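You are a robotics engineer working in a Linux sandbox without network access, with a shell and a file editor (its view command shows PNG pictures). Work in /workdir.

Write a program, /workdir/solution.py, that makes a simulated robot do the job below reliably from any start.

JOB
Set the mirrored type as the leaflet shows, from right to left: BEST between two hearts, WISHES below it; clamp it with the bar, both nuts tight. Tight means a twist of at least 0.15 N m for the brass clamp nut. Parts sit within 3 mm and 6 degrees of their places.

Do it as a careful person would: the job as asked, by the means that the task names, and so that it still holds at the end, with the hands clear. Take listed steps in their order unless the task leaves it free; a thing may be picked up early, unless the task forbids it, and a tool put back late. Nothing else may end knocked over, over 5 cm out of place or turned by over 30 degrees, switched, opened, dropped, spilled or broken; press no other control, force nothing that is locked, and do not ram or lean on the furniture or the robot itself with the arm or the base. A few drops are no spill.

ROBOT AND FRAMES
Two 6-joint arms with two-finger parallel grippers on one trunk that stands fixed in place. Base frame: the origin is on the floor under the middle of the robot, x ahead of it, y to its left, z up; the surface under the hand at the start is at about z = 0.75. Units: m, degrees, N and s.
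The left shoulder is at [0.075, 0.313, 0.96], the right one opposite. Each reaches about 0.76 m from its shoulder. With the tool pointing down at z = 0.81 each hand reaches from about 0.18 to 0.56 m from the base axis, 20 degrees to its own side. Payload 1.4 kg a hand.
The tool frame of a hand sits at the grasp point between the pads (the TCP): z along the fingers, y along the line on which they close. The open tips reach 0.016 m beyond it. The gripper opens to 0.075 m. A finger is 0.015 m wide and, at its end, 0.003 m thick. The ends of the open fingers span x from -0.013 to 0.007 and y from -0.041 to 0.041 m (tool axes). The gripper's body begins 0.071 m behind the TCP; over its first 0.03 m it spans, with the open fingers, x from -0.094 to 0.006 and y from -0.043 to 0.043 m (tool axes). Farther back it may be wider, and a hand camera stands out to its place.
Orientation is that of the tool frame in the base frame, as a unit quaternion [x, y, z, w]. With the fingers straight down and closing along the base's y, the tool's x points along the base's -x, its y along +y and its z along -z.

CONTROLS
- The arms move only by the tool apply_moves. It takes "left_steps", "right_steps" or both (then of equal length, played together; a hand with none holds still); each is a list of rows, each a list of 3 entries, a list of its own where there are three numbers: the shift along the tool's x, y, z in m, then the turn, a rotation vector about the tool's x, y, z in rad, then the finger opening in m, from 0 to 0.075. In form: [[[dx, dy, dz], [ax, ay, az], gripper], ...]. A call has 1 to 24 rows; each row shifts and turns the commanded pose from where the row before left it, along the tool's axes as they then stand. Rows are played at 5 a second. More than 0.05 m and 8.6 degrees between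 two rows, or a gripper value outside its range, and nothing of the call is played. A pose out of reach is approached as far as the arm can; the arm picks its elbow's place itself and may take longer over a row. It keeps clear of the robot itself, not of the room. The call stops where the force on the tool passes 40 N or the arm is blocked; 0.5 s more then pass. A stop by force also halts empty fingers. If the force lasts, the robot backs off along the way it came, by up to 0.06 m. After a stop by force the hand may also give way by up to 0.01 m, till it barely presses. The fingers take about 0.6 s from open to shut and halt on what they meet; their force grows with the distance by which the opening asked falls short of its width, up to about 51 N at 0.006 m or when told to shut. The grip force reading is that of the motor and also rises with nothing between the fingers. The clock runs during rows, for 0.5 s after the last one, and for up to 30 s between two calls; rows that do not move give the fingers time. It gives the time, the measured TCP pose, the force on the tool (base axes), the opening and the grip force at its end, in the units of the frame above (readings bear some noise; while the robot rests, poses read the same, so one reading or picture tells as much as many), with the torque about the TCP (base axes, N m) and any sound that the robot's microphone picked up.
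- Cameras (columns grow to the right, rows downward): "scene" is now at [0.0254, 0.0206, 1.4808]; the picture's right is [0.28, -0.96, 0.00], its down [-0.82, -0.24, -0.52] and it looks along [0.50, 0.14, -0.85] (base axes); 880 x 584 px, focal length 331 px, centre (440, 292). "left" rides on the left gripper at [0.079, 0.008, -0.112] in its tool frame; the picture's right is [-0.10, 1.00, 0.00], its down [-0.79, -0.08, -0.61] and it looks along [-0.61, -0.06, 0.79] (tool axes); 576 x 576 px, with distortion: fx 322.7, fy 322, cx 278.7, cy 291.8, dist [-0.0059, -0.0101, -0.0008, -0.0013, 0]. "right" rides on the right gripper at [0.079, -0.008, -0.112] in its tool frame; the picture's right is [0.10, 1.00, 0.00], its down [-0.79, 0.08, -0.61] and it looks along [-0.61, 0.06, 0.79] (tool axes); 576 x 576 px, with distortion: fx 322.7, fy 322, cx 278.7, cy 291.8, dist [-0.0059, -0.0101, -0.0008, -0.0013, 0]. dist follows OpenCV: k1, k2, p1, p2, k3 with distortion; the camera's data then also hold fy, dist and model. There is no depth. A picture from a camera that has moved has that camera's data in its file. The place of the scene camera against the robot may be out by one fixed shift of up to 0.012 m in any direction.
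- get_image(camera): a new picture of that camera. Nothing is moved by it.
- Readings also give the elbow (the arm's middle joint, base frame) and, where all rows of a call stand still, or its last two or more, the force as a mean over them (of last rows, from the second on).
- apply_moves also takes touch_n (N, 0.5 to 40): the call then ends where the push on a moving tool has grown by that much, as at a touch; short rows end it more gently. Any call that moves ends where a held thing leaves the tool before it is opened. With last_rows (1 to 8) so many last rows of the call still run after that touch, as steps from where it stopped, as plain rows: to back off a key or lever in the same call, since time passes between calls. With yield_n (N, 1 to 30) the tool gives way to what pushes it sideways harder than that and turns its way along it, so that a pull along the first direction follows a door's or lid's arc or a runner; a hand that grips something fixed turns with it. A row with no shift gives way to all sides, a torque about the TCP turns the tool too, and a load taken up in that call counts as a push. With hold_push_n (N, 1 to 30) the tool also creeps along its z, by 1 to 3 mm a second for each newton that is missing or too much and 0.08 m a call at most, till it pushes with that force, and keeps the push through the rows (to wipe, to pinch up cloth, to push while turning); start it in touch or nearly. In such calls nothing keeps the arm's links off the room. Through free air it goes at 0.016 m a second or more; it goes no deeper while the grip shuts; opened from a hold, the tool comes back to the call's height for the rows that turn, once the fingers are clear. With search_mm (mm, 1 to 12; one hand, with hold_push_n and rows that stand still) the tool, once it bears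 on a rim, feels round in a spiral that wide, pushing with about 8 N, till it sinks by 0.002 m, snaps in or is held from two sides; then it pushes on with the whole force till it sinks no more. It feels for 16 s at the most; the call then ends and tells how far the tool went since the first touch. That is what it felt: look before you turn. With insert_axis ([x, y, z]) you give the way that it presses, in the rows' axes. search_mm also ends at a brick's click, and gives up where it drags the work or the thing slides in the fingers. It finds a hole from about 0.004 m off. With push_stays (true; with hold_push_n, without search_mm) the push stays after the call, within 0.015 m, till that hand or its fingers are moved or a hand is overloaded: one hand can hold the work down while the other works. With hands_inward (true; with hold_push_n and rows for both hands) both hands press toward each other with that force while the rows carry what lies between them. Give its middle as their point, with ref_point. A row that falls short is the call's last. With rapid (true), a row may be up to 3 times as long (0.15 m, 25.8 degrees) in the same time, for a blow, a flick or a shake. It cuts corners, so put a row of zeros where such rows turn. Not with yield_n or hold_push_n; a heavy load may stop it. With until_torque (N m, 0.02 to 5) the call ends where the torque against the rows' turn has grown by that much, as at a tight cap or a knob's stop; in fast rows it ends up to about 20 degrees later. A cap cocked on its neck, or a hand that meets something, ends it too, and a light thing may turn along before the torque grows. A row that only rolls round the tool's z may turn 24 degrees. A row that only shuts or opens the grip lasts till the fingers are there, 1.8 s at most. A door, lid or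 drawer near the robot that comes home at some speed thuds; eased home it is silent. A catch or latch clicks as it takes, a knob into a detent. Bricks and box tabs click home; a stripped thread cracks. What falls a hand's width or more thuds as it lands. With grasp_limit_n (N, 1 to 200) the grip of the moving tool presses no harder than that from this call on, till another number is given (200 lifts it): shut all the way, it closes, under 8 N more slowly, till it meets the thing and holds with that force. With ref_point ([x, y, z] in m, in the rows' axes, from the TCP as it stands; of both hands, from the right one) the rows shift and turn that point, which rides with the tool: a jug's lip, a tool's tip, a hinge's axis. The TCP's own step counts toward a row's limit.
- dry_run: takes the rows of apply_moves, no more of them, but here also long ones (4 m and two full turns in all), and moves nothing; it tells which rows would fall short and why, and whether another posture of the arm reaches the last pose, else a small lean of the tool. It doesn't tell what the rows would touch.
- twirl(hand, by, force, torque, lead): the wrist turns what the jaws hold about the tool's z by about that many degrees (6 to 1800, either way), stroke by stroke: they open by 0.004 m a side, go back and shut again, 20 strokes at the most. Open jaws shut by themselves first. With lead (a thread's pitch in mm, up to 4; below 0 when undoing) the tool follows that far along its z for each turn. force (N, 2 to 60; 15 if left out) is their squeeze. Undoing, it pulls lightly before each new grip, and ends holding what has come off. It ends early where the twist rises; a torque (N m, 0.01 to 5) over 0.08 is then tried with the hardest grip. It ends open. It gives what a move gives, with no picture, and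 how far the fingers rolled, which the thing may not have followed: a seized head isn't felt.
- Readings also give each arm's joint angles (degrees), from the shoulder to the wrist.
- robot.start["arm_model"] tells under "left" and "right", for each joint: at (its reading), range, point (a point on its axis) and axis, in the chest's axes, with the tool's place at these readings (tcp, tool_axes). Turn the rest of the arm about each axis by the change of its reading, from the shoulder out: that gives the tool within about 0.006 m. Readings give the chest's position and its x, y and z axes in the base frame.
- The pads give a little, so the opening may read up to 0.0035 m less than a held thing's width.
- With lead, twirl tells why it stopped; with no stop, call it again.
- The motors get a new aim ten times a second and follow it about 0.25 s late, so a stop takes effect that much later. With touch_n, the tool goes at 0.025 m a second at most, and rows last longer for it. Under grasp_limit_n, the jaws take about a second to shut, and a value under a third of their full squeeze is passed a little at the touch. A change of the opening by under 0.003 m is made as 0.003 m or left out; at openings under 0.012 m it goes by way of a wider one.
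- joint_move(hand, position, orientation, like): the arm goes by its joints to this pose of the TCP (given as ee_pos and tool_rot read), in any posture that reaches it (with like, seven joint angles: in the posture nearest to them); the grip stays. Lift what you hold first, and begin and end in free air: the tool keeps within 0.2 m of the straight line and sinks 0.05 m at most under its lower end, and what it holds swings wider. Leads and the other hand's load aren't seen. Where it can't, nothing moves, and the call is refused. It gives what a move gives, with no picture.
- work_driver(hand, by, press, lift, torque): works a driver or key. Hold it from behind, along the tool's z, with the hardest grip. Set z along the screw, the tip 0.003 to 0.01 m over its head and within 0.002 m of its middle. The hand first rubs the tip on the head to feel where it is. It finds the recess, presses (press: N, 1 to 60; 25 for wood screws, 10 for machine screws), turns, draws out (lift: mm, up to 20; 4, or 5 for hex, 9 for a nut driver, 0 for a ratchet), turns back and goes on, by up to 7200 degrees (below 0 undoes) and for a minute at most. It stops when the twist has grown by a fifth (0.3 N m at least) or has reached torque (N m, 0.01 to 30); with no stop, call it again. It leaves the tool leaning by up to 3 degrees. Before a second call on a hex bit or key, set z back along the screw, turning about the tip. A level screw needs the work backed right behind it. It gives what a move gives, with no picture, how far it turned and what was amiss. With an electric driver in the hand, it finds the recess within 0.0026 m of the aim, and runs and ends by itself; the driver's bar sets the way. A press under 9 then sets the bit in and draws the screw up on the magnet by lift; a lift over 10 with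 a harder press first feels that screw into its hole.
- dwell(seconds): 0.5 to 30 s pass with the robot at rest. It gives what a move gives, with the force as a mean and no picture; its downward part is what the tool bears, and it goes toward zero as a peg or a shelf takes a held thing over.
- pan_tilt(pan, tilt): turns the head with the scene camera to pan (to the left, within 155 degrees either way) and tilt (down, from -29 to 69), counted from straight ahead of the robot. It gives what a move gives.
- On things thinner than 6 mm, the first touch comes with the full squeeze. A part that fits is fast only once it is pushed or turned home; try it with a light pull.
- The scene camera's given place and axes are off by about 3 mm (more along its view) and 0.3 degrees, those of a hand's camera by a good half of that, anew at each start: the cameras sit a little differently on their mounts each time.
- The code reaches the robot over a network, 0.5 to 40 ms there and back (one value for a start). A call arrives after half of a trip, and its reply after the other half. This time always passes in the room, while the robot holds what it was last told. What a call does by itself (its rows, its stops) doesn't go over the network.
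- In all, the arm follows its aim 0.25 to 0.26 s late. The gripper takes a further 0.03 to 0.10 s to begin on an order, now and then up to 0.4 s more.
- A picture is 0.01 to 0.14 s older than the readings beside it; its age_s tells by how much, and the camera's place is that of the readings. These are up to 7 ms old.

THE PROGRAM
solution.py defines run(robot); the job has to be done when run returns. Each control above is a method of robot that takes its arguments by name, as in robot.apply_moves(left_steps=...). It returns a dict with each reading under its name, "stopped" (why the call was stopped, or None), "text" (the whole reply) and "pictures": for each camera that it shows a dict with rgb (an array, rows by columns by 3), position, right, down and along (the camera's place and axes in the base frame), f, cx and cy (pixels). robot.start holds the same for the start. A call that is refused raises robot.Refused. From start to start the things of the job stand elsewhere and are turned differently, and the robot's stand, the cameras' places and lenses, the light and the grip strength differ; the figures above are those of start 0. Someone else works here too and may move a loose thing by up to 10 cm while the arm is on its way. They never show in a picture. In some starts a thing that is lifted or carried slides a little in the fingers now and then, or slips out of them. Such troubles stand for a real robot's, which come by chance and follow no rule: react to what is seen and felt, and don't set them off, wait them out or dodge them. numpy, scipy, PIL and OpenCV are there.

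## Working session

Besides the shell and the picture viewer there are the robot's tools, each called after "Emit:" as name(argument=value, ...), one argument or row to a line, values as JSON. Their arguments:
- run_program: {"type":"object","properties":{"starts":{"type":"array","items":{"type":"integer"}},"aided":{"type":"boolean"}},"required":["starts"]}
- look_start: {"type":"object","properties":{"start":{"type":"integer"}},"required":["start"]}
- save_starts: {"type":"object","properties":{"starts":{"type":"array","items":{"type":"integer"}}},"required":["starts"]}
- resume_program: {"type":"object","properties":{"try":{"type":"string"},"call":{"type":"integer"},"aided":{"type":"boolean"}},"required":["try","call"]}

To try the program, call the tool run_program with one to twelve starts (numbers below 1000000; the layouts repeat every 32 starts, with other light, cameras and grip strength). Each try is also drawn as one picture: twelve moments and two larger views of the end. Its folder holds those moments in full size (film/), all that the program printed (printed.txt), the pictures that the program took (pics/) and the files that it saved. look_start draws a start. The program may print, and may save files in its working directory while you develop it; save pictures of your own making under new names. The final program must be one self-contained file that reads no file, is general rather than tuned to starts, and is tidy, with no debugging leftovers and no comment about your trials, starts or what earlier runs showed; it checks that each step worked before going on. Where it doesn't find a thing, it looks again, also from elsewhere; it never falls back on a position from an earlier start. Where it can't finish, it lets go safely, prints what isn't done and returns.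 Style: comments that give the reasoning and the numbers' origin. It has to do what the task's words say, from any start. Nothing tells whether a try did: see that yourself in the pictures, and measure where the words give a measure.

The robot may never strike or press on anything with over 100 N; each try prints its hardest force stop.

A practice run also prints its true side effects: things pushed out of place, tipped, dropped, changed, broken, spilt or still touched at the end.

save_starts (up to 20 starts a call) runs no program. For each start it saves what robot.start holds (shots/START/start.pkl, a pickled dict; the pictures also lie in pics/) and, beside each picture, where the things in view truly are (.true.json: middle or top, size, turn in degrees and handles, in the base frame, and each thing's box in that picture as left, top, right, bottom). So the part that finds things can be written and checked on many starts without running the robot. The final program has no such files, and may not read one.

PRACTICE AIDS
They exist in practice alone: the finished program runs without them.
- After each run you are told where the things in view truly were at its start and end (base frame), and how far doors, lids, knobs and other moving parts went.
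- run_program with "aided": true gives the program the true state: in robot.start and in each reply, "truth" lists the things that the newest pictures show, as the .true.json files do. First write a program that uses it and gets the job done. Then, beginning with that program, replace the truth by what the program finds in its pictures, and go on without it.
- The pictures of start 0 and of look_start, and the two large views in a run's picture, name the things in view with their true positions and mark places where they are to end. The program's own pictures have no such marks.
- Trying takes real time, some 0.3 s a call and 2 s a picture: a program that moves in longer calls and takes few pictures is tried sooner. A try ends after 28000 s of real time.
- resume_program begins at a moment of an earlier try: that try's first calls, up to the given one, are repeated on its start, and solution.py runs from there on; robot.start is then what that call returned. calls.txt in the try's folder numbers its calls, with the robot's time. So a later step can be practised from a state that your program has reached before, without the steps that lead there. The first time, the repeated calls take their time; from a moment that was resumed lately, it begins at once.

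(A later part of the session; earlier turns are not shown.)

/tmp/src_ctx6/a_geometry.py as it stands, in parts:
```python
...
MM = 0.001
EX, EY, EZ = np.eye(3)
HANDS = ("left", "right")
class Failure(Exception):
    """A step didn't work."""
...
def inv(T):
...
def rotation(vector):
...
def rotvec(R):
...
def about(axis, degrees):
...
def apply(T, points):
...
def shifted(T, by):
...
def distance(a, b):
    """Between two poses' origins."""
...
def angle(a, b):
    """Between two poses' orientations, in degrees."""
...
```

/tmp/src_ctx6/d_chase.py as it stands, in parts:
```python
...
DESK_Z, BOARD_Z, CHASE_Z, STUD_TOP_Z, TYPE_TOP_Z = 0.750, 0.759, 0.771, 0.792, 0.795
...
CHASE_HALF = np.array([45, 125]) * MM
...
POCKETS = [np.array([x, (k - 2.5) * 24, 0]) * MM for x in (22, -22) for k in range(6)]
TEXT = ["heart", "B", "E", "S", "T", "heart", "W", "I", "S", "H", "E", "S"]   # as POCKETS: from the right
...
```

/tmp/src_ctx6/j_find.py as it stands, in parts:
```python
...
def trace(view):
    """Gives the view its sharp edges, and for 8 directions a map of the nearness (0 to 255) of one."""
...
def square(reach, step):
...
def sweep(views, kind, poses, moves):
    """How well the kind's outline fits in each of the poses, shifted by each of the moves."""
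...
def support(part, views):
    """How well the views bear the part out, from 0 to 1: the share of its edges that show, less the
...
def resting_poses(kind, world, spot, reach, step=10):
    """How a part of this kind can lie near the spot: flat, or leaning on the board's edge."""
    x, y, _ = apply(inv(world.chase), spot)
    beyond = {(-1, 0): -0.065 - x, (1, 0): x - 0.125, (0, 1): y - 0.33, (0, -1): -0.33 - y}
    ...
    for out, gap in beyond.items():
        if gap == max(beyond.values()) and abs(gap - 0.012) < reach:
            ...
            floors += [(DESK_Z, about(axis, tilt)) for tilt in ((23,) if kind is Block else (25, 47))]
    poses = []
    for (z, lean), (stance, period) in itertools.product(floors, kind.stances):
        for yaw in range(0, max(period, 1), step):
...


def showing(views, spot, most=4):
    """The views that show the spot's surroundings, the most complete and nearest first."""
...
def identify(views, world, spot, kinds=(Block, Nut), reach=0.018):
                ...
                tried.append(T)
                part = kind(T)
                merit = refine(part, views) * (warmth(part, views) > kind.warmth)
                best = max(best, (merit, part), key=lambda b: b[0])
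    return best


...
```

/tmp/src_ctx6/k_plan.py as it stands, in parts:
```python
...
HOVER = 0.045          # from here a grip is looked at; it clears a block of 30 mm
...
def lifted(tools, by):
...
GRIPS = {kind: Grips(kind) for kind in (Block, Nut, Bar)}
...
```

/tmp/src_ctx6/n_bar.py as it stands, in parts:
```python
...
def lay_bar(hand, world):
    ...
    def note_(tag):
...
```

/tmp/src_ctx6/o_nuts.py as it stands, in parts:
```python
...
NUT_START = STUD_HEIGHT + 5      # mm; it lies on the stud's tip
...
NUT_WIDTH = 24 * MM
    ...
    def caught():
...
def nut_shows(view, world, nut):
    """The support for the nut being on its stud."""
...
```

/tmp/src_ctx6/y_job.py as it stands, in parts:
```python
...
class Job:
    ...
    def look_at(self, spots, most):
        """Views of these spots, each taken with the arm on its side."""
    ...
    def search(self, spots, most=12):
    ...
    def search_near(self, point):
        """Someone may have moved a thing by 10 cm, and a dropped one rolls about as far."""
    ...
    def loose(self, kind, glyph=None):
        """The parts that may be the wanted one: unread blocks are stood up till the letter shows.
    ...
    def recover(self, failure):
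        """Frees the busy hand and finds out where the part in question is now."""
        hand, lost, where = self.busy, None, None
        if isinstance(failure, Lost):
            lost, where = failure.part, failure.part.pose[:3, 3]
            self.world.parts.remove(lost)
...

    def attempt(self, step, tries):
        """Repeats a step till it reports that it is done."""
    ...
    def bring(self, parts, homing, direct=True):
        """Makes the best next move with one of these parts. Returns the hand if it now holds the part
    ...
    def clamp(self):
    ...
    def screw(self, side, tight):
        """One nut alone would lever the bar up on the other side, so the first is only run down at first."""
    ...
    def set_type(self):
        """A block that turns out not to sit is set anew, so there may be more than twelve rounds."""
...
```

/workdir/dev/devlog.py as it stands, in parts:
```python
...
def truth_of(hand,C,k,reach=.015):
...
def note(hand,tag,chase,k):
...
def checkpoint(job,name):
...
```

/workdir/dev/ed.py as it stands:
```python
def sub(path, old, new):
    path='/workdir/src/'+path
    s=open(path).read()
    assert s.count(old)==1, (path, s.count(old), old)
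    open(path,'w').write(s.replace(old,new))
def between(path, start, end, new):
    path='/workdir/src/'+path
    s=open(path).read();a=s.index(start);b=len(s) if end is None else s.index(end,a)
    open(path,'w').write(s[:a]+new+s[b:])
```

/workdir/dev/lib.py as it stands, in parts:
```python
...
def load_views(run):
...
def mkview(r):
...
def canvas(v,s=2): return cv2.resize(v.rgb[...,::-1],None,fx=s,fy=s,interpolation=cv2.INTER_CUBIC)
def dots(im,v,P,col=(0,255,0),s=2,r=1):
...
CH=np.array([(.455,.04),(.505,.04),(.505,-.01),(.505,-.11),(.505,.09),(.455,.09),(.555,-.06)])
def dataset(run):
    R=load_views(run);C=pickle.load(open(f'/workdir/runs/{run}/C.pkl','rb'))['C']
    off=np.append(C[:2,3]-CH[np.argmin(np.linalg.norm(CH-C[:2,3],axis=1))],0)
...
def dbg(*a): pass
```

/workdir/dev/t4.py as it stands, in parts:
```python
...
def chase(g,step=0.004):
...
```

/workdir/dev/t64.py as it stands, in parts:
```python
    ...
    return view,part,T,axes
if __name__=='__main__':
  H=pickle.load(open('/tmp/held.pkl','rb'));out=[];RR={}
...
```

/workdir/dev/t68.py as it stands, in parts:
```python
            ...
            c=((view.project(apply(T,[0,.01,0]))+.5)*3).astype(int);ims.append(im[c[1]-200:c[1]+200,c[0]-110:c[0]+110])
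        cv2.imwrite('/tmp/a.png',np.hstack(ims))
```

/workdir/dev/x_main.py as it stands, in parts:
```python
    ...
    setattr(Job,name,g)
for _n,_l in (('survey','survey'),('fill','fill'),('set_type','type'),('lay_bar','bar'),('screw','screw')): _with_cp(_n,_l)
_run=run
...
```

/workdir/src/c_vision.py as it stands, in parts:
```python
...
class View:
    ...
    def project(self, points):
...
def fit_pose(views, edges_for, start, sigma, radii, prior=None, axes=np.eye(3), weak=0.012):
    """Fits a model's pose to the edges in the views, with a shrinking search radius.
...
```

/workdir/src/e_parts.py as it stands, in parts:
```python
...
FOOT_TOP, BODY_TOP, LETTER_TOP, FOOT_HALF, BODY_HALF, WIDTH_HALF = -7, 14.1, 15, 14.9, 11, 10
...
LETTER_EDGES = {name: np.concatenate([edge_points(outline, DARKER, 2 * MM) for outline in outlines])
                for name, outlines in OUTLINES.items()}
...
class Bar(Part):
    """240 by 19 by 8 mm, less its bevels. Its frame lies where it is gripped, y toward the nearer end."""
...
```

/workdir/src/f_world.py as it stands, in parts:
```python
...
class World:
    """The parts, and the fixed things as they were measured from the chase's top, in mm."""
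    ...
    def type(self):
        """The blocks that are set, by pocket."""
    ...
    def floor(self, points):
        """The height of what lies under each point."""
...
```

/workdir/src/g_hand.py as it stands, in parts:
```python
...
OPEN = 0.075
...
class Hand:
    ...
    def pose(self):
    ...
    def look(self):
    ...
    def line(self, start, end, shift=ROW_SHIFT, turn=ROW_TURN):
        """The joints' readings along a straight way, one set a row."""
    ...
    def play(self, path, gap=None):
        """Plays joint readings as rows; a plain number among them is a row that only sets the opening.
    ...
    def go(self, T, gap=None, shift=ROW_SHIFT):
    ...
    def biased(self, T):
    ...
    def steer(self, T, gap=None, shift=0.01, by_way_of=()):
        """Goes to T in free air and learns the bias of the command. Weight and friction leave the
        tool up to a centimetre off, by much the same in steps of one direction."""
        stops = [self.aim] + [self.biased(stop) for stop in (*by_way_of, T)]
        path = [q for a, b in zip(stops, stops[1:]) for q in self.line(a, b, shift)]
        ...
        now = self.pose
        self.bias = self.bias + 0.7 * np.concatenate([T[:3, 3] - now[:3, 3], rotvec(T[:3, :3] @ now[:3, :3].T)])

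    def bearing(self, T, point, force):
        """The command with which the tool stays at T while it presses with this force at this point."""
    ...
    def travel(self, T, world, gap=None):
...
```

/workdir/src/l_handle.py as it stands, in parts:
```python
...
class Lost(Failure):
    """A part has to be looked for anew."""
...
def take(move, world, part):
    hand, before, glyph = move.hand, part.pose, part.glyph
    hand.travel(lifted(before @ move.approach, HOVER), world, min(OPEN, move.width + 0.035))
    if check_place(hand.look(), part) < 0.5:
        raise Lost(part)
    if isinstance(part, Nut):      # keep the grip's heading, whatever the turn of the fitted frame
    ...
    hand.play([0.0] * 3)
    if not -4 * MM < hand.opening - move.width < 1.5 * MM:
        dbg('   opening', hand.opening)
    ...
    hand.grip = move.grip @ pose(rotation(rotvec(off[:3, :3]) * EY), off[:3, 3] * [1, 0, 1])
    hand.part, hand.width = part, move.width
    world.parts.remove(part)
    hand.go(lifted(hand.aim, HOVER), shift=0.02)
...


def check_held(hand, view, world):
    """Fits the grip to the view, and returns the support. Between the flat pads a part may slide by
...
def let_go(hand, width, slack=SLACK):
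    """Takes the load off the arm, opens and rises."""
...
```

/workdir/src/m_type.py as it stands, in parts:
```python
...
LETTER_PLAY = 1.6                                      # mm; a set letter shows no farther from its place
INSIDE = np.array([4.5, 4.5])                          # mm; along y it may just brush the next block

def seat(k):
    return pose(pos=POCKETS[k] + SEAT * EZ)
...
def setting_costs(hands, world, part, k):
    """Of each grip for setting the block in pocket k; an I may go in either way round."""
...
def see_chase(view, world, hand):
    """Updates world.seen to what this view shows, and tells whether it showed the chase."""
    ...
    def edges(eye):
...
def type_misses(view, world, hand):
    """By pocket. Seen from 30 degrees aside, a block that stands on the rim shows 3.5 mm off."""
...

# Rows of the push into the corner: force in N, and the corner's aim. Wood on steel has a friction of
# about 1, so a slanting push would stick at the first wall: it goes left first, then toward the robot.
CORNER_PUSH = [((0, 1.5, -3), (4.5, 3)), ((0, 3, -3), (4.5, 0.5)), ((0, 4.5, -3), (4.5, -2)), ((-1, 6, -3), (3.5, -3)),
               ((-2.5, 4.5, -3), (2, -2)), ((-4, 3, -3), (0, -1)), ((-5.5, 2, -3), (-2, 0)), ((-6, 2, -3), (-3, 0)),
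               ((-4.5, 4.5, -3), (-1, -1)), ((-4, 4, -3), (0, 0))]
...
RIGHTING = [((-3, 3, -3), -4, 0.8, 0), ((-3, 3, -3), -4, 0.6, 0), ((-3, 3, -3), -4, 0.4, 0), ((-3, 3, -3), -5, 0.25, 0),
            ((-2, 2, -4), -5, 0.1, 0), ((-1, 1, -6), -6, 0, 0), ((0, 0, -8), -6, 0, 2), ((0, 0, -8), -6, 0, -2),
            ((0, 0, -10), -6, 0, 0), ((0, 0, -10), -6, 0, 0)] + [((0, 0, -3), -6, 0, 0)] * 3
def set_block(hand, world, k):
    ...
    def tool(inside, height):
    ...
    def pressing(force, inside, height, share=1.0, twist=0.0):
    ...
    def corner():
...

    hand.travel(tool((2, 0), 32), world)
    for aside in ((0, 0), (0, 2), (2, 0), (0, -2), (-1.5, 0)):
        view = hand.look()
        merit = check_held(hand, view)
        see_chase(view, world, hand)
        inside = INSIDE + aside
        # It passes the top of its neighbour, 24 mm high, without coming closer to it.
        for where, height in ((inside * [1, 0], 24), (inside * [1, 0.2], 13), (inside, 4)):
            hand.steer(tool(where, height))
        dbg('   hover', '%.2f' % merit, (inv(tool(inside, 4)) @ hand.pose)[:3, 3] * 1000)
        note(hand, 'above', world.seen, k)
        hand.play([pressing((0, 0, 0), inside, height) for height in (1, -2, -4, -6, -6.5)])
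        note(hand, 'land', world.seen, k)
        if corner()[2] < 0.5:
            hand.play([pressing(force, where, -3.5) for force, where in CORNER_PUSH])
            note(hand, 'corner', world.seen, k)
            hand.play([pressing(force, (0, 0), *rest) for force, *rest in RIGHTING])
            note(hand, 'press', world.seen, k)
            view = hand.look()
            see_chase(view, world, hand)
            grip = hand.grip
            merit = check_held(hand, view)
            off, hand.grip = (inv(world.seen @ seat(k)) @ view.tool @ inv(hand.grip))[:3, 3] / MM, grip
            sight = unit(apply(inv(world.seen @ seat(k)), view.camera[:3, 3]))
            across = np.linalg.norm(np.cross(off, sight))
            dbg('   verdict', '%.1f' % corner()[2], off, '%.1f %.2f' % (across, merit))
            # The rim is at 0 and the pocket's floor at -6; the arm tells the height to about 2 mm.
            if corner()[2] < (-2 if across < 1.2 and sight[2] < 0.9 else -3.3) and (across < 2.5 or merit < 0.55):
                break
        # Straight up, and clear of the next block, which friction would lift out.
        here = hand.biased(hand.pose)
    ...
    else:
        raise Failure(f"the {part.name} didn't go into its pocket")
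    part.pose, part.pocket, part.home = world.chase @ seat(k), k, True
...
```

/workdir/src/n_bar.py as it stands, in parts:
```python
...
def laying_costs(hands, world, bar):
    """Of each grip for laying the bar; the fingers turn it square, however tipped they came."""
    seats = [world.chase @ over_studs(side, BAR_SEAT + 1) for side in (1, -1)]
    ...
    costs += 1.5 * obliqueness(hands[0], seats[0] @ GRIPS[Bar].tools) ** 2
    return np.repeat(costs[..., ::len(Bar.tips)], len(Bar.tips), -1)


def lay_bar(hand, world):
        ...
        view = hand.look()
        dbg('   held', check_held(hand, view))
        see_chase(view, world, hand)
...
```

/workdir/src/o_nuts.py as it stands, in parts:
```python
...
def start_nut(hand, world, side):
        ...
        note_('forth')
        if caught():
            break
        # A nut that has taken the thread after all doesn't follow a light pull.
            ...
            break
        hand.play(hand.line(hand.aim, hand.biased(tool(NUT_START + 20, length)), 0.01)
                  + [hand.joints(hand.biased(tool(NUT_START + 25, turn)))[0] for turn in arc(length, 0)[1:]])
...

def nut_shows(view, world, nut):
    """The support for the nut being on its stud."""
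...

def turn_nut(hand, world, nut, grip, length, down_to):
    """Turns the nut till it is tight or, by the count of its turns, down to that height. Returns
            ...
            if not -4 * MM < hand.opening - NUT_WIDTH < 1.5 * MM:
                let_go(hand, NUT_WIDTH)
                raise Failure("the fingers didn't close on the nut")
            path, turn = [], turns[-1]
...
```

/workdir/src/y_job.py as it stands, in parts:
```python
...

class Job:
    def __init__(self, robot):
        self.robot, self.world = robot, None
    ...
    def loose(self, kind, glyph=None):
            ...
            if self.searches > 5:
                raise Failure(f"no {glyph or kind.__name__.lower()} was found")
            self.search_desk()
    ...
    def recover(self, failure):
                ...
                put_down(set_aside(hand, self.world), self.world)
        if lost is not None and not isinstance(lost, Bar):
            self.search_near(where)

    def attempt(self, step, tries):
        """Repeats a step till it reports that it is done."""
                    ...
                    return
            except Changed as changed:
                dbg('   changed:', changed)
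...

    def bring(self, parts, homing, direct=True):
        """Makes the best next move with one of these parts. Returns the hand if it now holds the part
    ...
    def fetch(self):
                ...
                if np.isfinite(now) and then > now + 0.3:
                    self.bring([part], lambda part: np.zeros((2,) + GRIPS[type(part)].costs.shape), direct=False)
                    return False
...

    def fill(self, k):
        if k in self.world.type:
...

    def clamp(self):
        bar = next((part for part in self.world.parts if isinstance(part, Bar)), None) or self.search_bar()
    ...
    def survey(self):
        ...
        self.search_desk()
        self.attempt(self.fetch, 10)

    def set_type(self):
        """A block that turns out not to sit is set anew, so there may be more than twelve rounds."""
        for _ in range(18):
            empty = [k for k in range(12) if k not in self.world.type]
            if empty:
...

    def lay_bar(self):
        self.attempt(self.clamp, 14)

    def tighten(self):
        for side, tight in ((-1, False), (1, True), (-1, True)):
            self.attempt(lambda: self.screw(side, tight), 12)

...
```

```bash
cd /workdir/dev; python3 - <<'E'
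from ed import *
# ---- hand
sub('g_hand.py','''        """Goes to T in free air and learns the bias of the command. Weight and friction leave the
        tool up to a centimetre off, by much the same in steps of one direction."""''','''        """Goes to T in free air and learns the bias of the command. Weight and friction leave the
        tool up to a centimetre off, by much the same in steps of one direction. Returns how far
        over T the tool has come to rest."""''')
sub('g_hand.py','''rotvec(T[:3, :3] @ now[:3, :3].T)])
''','''rotvec(T[:3, :3] @ now[:3, :3].T)])
        return now[2, 3] - T[2, 3]
''')
# ---- type
between('m_type.py','    hand.travel(tool((2, 0), 32), world)','        # Straight up','''    hand.travel(tool((2, 0), 32), world)
    for aside in ((0, 0), (0, 2), (2, 0), (0, -2), (-1.5, 0)):
        view = hand.look()
        merit = check_held(hand, view, world)
        see_chase(view, world, hand)
        inside = INSIDE + aside
        # It passes the top of its neighbour, 24 mm high, without coming closer to it.
        hand.steer(tool(inside * [1, 0], 24))
        for where, height in ((inside * [1, 0.2], 13), (inside, 4)):
            if hand.steer(tool(where, height)) > 6 * MM:
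                raise Blocked(part)
        dbg('   hover', '%.2f' % merit, (inv(tool(inside, 4)) @ hand.pose)[:3, 3] * 1000)
        note(hand, 'above', world.seen, k)
        hand.play([pressing((0, 0, 0), inside, height) for height in (1, -2, -4, -6, -6.5)])
        note(hand, 'land', world.seen, k)
        if corner()[2] < 0:
            hand.play([pressing(force, where, -3.5) for force, where in CORNER_PUSH])
            note(hand, 'corner', world.seen, k)
            hand.play([pressing(force, (0, 0), *rest) for force, *rest in RIGHTING])
            note(hand, 'press', world.seen, k)
            view = hand.look()
            see_chase(view, world, hand)
            merit = check_held(hand, view, world)
            off = (inv(world.seen @ seat(k)) @ view.tool @ inv(hand.grip))[:3, 3] / MM
            dbg('   verdict', '%.1f' % corner()[2], off, '%.1f %.2f' % (np.hypot(*off[:2]), merit))
            # On the rim it would stand 6 mm higher, and the next pocket is 24 mm away.
            if off[2] < 2.8 and np.hypot(*off[:2]) < 6:
                break
''')
sub('m_type.py','''        raise Failure(f"the {part.name} didn't go into its pocket")''','''        raise Blocked(part)''')
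sub('m_type.py','''def seat(k):''','''class Blocked(Failure):
    """Something may lie in the way."""

    def __init__(self, part):
        super().__init__(f"the {part.name} didn't go into its pocket")


def seat(k):''')
sub('m_type.py','''# Rows of the push into''','''class Letter:
    """A letter alone, as a kind of part for sweep."""

    def __init__(self, glyph):
        self.coarse = LETTER_EDGES[glyph] - np.append(LETTER_TOP * MM * EZ, np.zeros(4))

    @staticmethod
    def visible(edges, eye):
        return np.ones((len(eye), len(edges)), bool)


def find_displaced(views, world, block):
    """Looks near its pocket for a block that may stand on the rim or lean in it. Between its neighbours
    little shows but its letter, which tells where it is; its tilt is then tried out. Returns the support."""
    face = pose(pos=LETTER_TOP * MM * EZ)
    home = world.seen @ seat(block.pocket) @ face
    views = showing(views, home[:3, 3], 6)
    if not views:
        return 0.0
    for view in views:
        trace(view)
    moves = np.array([(x, y, z) for x, y in square(16, 1) for z in (-2, 0, 2, 4, 6, 8)]) * MM
    poses = np.array([home @ pose(about(EZ, turn)) for turn in range(-20, 21, 10)])
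    scores = sweep(views, Letter(block.glyph), poses, moves)
    turn, move = np.unravel_index(scores.argmax(), scores.shape)
    trials = []
    for tilt in square(15, 15):
        trial = copy.copy(block)
        trial.pose = shifted(poses[turn], moves[move]) @ pose(rotation(np.radians([*tilt, 0]))) @ inv(face)
        trial.screens = world.type_boxes
        trial.pose = fit_pose(views, trial.edges, trial.pose, loose(3, 10), (4, 3, 3, 2))[0]
        trials.append((support(trial, views), trial.pose))
    merit, block.pose = max(trials, key=lambda trial: trial[0])
    return merit


# Rows of the push into''')
# ---- finding on the chase
sub('j_find.py','''    poses = []
    for (z, lean)''','''    if (np.abs([x, y]) < CHASE_HALF).all():      # with one edge in a pocket, or on the type
        floors += [(CHASE_Z - 5 * MM, world.chase[:3, :3] @ about(sign * axis, 20) @ world.chase[:3, :3].T)
                   for axis in (EX, EY) for sign in (1, -1)]
    poses = []
    for (z, lean)''')
sub('j_find.py','''    """How a part of this kind can lie near the spot: flat, or leaning on the board's edge."""''','''    """How a part of this kind can lie near the spot: flat, or leaning on an edge."""''')
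sub('j_find.py','''                part = kind(T)
''','''                part = kind(T)
                part.screens = world.type_boxes
''')
sub('l_handle.py','''    hand.travel(lifted(before @ move.approach, HOVER), world, min(OPEN, move.width + 0.035))
''','''    hand.travel(lifted(before @ move.approach, HOVER), world, min(OPEN, move.width + 0.035))
    part.screens = world.type_boxes
''')
sub('l_handle.py','''    hand.part, hand.width = part, move.width
''','''    hand.part, hand.width, part.screens = part, move.width, ()
''')
sub('l_handle.py','hand.opening - move.width < 1.5 * MM','hand.opening - move.width < 2.5 * MM')
# ---- bar
sub('n_bar.py','''    """Of each grip for laying the bar; the fingers turn it square, however tipped they came."""''','''    """Of each grip for laying the bar. Fingers that come tipped don't always turn it square, and its
    hole then binds on the stud, so it had better be put down nearer and taken again."""''')
sub('n_bar.py','''len(Bar.tips), -1)
''','''len(Bar.tips), -1) + 0.3 * np.abs(np.tile(Bar.tips, len(Bar.depths)))
''')
sub('n_bar.py','check_held(hand, view))','check_held(hand, view, world))')
# ---- nuts
sub('o_nuts.py','check_held(hand, view))','check_held(hand, view, world))')
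between('o_nuts.py',"        if caught():\n            break","        hand.play(hand.line(hand.aim, hand.biased(tool(NUT_START + 20","""        # A nut that has taken the thread doesn't follow a light pull. The joints' friction eats 5 mm of it.
        before = hand.pose
        hand.go(hand.biased(shifted(before, 13 * MM * EZ)), shift=0.005)
        note_('pull')
        if hand.pose[2, 3] < before[2, 3] + 3.5 * MM:
            break
""")
between('o_nuts.py','def nut_shows','def turn_nut','')
sub('o_nuts.py','''            view = hand.look()
            see_chase(view, world, hand)
            dbg('   shows %.2f' % nut_shows(view, world, nut))
            if stroke == 0 and nut_shows(view, world, nut) < 0.4:
                raise Lost(nut)
''','''            see_chase(hand.look(), world, hand)
''')
sub('o_nuts.py','''                let_go(hand, NUT_WIDTH)
                raise Failure("the fingers didn't close on the nut")''','''                empty = hand.opening < NUT_WIDTH / 2
                let_go(hand, NUT_WIDTH)
                raise Lost(nut) if empty else Failure("the fingers didn't close on the nut")''')
# ---- job
sub('y_job.py','''class Job:
''','''class Missing(Failure):
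    """A part hasn't turned up in any search."""


def anywhere(part):
    """The costs of going home for a part that only has to get out of the way."""
    return np.zeros((len(HANDS),) + GRIPS[type(part)].costs.shape)


class Job:
''')
sub('y_job.py','raise Failure(f"no {glyph','raise Missing(f"no {glyph')
sub('y_job.py','''            except Changed as changed:''','''            except Missing:
                raise
            except Changed as changed:''')
sub('y_job.py','''        if lost is not None and not isinstance(lost, Bar):
            self.search_near(where)
''','''        # A block that has been blocked or dropped may have pushed others out of their pockets.
        if isinstance(failure, Blocked) or isinstance(lost, Block):
            self.proofread()
        if isinstance(failure, Blocked):
            self.search(apply(self.world.chase, POCKETS), 4)
        if lost is not None and not isinstance(lost, Bar):
            self.search_near(where)
''')
sub('y_job.py','''self.bring([part], lambda part: np.zeros((2,) + GRIPS[type(part)].costs.shape), direct=False)''','''self.bring([part], anywhere, direct=False)''')
between('y_job.py','    def fill(self, k):','    def clamp(self):','''    def clear(self):
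        """Takes off the chase what has fallen onto it or has left its pocket."""
        for part in self.world.parts:
            place = apply(inv(self.world.chase), part.pose[:3, 3])
            if not part.home and not isinstance(part, Bar) and (np.abs(place[:2]) < CHASE_HALF).all():
                self.bring([part], anywhere, direct=False)
                return False
        return True

    def fill(self):
        """Sets the first block that is missing; in the end all are looked over once more."""
        if not self.clear():
            return False
        empty = [k for k in range(12) if k not in self.world.type]
        if not empty:
            return self.proofread()
        k = empty[0]
        tried = np.array([1.5 * self.tried[hand, k] for hand in self.hands]).reshape(-1, 1, 1, 1)
        hand = self.bring(self.loose(Block, TEXT[k]), lambda part: setting_costs(self.hands, self.world, part, k) + tried)
        if hand is not None:
            hand.tag = 'set%d' % k
            self.tried[hand, k] += 1
            set_block(hand, self.world, k)
            hand.tag = 'proof'
            hand.travel(shifted(hand.aim, 0.015 * EZ - 0.11 * EX), self.world)
            misses = type_misses(hand.look(), self.world, hand)
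            dbg('   SET', k, truth_of(hand, self.world.chase, k))
            if k not in misses or max(misses.values()) > LETTER_PLAY:
                self.proofread()
            checkpoint(self, 'fill%d' % k)
        return False

    def proofread(self):
        """Looks at the type from several sides, and tells whether all of it sits in its pockets.
        A block that doesn't is loose again."""
        world, misses, good = self.world, collections.defaultdict(list), True
        views = self.look_at(apply(world.chase, POCKETS)[list(world.type)], 4) if world.type else []
        for view in views:
            for k, miss in type_misses(view, world, self.busy).items():
                misses[k].append(miss)
        doubtful = [world.type[k] for k, seen in misses.items() if np.median(seen) > LETTER_PLAY]
        for block in doubtful:
            block.home = False
        for block in doubtful:
            block.merit = find_displaced(views, world, block)
            home = world.seen @ seat(block.pocket)
            dbg('   displaced', block.name, block.pocket, '%.2f' % block.merit, (inv(home) @ block.pose)[:3, 3] * 1000, np.degrees(rotvec((inv(home) @ block.pose)[:3, :3])))
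            block.home = block.merit > 0.5 and distance(block.pose, home) < 2.2 * MM and angle(block.pose, home) < 5
            good = good and block.home
        gone = [block for block in doubtful if block.merit <= 0.5]
        world.parts = [part for part in world.parts if part not in gone]
        if gone:
            self.search_near(np.mean([block.pose[:3, 3] for block in gone], 0))
        return good

''')
between('y_job.py','    def set_type(self):','    def lay_bar(self):','''    def set_type(self):
        self.attempt(self.fill, 90, 25)

''')
between('y_job.py','    def attempt(self, step, tries):','    def bring(','''    def attempt(self, step, moves, failures=8):
        """Repeats a step till it reports that it is done, or has had so many moves or failures."""
        for _ in range(moves):
            try:
                if step():
                    return
            except Changed as changed:
                dbg('   changed:', changed)
            except Failure as failure:
                failures -= 1
                if failures < 0 or isinstance(failure, Missing):
                    raise
                for _ in range(3):
                    dbg('   FAIL:', failure)
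                    try:
                        self.recover(failure)
                        break
                    except Failure as again:
                        failure = again
        raise Failure("it took too many moves")

''')
sub('y_job.py','self.attempt(self.fetch, 10)','self.attempt(self.fetch, 14)')
sub('y_job.py','self.attempt(self.clamp, 14)','self.attempt(self.clamp, 20)')
sub('y_job.py','self.screw(side, tight), 12)','self.screw(side, tight), 20)')
E
sed -i "s/('fill','fill'),//" x_main.py; sed -n 1,45p ../src/m_type.py | head -5; python3 show.py 027_start10 | tr '|' '\n' | sed -n '50,200p' | tr '\n' '|'; echo;  python3 show.py 027_start2 | tr '\n' ' '; grep -n "misses\|FAIL\|found" ../runs/027_start10/dev.txt | tail -32 | cut -c1-150
```

```text
# ---------------------------------------------------------------- setting the type
# A pocket is only 0.35 mm a side larger than a block's foot, less than the arm can be steered to. So
# the block comes down tilted, with one corner first and some millimetres inside the pocket. It is
# pushed into the pocket's corner, set upright and pressed home. That corner is the near left one:
# the block then leans away from those already set.
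 129 take l | 131 put l | 133 take r | 135 set8 r | 137 proof r | 138 take r | 140 put r | 142 take l | 144 set9 l | 151 take l | 153 set9 l | 160 take l | 162 put l | 164 take r | 166 set9 r | 168 proof r | 169 take l | 171 put l | 173 take l | 175 set10 l | 177 proof l | 178 survey l | 184 survey r | 200 survey l | 224 survey r | 248 survey l | 272 survey r | 296 survey l | 308|
0 survey l | 3 survey r | 18 survey l | 29 take l | 30 survey l | 35 take l | 37 set0 l | 41 proof l | 42 take l | 44 set1 l | 48 proof l | 49 survey r | 56 survey l | 60 take r | 61 take l | 64 put l | 66 take r | 67 take l | 68 survey l | 80 survey r | 92 take l | 93 survey l | 97 survey r | 101 take l | 102 survey l | 106 survey r | 122 survey l | 146 survey r | 158 take l | 159 survey l | 163 survey r | 167 take l | 168 survey l | 172 survey r | 176 take l | 177 survey l | 181 survey r | 185 take l | 186 survey l | 190 survey r | 194 take r | 195 survey r | 199 survey l | 207 survey r | 211 192:   FAIL: the S block didn't go into its pocket
216:   FAIL: the S block didn't go into its pocket
233:   misses 0:nan 1:nan 2:nan 3:nan 4:nan 5:1.0 6:nan 7:nan 8:0.5
263:   FAIL: the H block didn't go into its pocket
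287:   FAIL: the H block didn't go into its pocket
304:   misses 0:nan 1:nan 2:nan 3:nan 4:nan 5:nan 6:nan 7:nan 8:nan 9:0.0
324:   misses 0:nan 1:nan 2:nan 3:nan 4:0.0 5:1.0 6:9.0 7:9.0 8:0.0 9:0.5 10:0.0
327:   misses 0:0.5 1:0.0 2:0.5 3:0.5 4:0.7 5:1.0 6:9.0 7:9.0 8:0.0 9:0.5 10:0.5
329:   misses 0:0.7 1:0.0 2:0.0 3:0.5 4:0.5 5:0.5 6:9.0 7:9.0 8:0.0 9:0.5 10:0.0
331:   misses 0:0.5 1:0.0 2:0.0 3:0.7 4:0.0 5:0.5 6:nan 7:nan 8:0.0 9:0.5 10:0.0
332:   FAIL: the W block isn't where it should be
333:   found []
335:   found []
336:   found []
337:   found []
338:   found []
339:   found []
340:   FAIL: no W was found
341:   FAIL: no W was found
342:   FAIL: no W was found
343:   FAIL: no W was found
344:   FAIL: no W was found
345:   FAIL: no W was found
346:   FAIL: no W was found
347:   FAIL: no W was found
348:   FAIL: no W was found
349:   FAIL: no W was found
350:   FAIL: no W was found
351:   FAIL: no W was found
352:   FAIL: no W was found
353:   FAIL: no W was found
354:>> Not done: setting the type, laying the bar, tightening the nuts (no W was found).
```

```bash
cd /workdir/dev; python3 - <<'E'
from ed import *
sub('y_job.py','''        # A block that has been blocked or dropped may have pushed others out of their pockets.
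        if isinstance(failure, Blocked) or isinstance(lost, Block):
            self.proofread()
        if isinstance(failure, Blocked):
            self.search(apply(self.world.chase, POCKETS), 4)
''','''        if over_chase:      # blocks may have been pushed out of their pockets, or something may lie there
            self.proofread()
            self.search(apply(self.world.chase, POCKETS), 4)
''')
sub('y_job.py','''        hand, lost, where = self.busy, None, None
''','''        hand, lost, where = self.busy, None, None
        over_chase = hand is not None and self.world.floor(hand.pose[:3, 3]) > BOARD_Z
''')
sub('m_type.py','''class Blocked(Failure):
    """Something may lie in the way."""

    def __init__(self, part):
        super().__init__(f"the {part.name} didn't go into its pocket")


''','')
sub('m_type.py','''                raise Blocked(part)''','''                raise Failure(f"something was in the way of the {part.name}")''')
sub('m_type.py','''        raise Blocked(part)''','''        raise Failure(f"the {part.name} didn't go into its pocket")''')
E
cat > t70.py <<'E'
from lib import *
def world_at(run,R,i):
    C=pickle.load(open(f'/workdir/runs/{run}/C.pkl','rb'))['C'];r=R[i];W=World(C);W.seen=r['seen']
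    for kind,T,glyph in r['parts']:
        p=globals()[kind](T);p.glyph=glyph
        for j in range(12):
            if kind=='Block' and distance(T,C@seat(j))<1e-5: p.home=True;p.pocket=j
        W.parts.append(p)
    return W
if __name__=='__main__':
  ims=[]
  for run,a,b,ks in (('027_start10',178,181,(6,7,8)),('027_start2',49,52,(1,0))):
    R=load_views(run);W=world_at(run,R,a);V=[mkview(r) for r in R[a:b]];B=[W.type[k] for k in ks]
    off=np.append(W.chase[:2,3]-CH[np.argmin(np.linalg.norm(CH-W.chase[:2,3],axis=1))],0)
    for b_ in B: b_.home=False
    for b_ in B:
        t0=time.time();m=find_displaced(V,W,b_);rel=inv(W.seen@seat(b_.pocket))@b_.pose
        t=min([t for t in R[b]['truth'] if 'block' in t['name'] and 'centre' in t],key=lambda t:np.linalg.norm(t['centre']+off-b_.pose[:3,3]))
        print(b_.name,'%.2f'%m,rel[:3,3]*1000,np.degrees(rotvec(rel[:3,:3])),(t['centre']+off-(W.seen@seat(b_.pocket))[:3,3])*1000,t['tilt'],t['yaw'],'%.1fs'%(time.time()-t0))
    for v in V:
        im=canvas(v,3)
        for b_ in B: dots(im,v,apply(b_.pose,b_.edges(apply(inv(b_.pose),v.camera[:3,3]))[:,:3]),(0,255,0),3,0)
        c=np.clip(((v.project(B[0].pose[:3,3])+.5)*3).astype(int),150,1570);ims.append(im[c[1]-150:c[1]+150,c[0]-150:c[0]+150])
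  cv2.imwrite('/tmp/a.png',np.hstack(ims))
E
python3 t70.py
```

```text
W block 0.46 [ 0.51 15.88  2.96] [21.77 -0.97  2.86] [ 1.26 19.42  2.36] 34 90.0 0.5s
I block 0.46 [ 2.15 -7.82  1.19] [19.97  5.17 -1.78] [ 1.26 -4.58  2.34] 34 90.0 0.2s
S block 0.78 [1.02 1.24 2.27] [1.65 0.61 0.06] [1.27 1.42 0.32] 0 -91.0 0.2s
B block 0.33 [  2.43 -20.9    0.61] [-15.52 -10.79 -17.4 ] [  1.07 -21.5   -0.07] 0 -90.0 0.4s
heart block 0.81 [ 3.26  2.66 -5.19] [ 0.09 -2.85  1.23] [ 1.19  2.5  -0.15] 0 -90.0 0.1s
```

View /tmp/a.png

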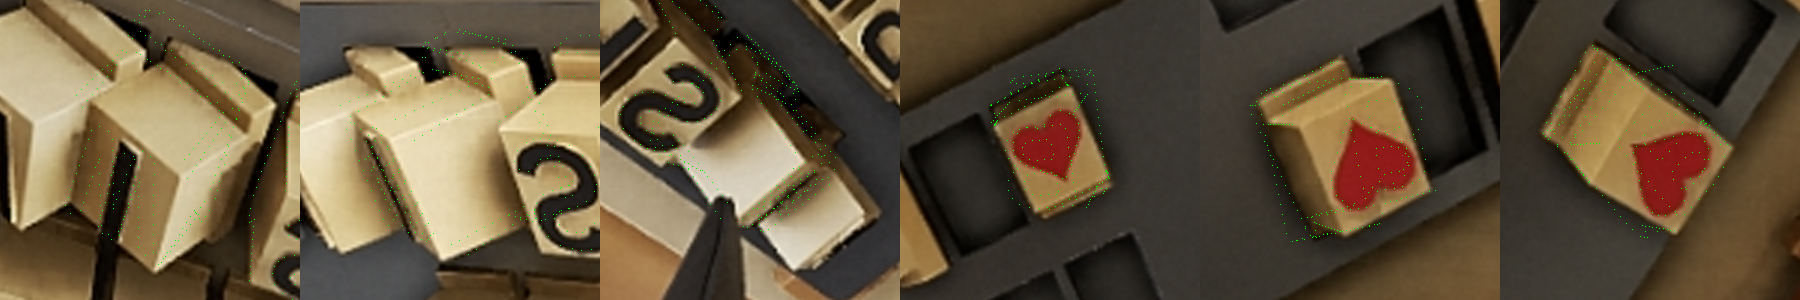

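```bash
cd /workdir && ls && wc -l src/*.py
```

```text
dev
dev.txt
pics
runs
shots
solution.py
src
start0
   143 src/a_geometry.py
    73 src/b_shapes.py
   226 src/c_vision.py
    39 src/d_chase.py
   151 src/e_parts.py
    57 src/f_world.py
   260 src/g_hand.py
    57 src/h_setup.py
    41 src/i_survey.py
   246 src/j_find.py
   161 src/k_plan.py
   144 src/l_handle.py
   199 src/m_type.py
   102 src/n_bar.py
   155 src/o_nuts.py
   305 src/y_job.py
    15 src/z_run.py
  2374 total
```

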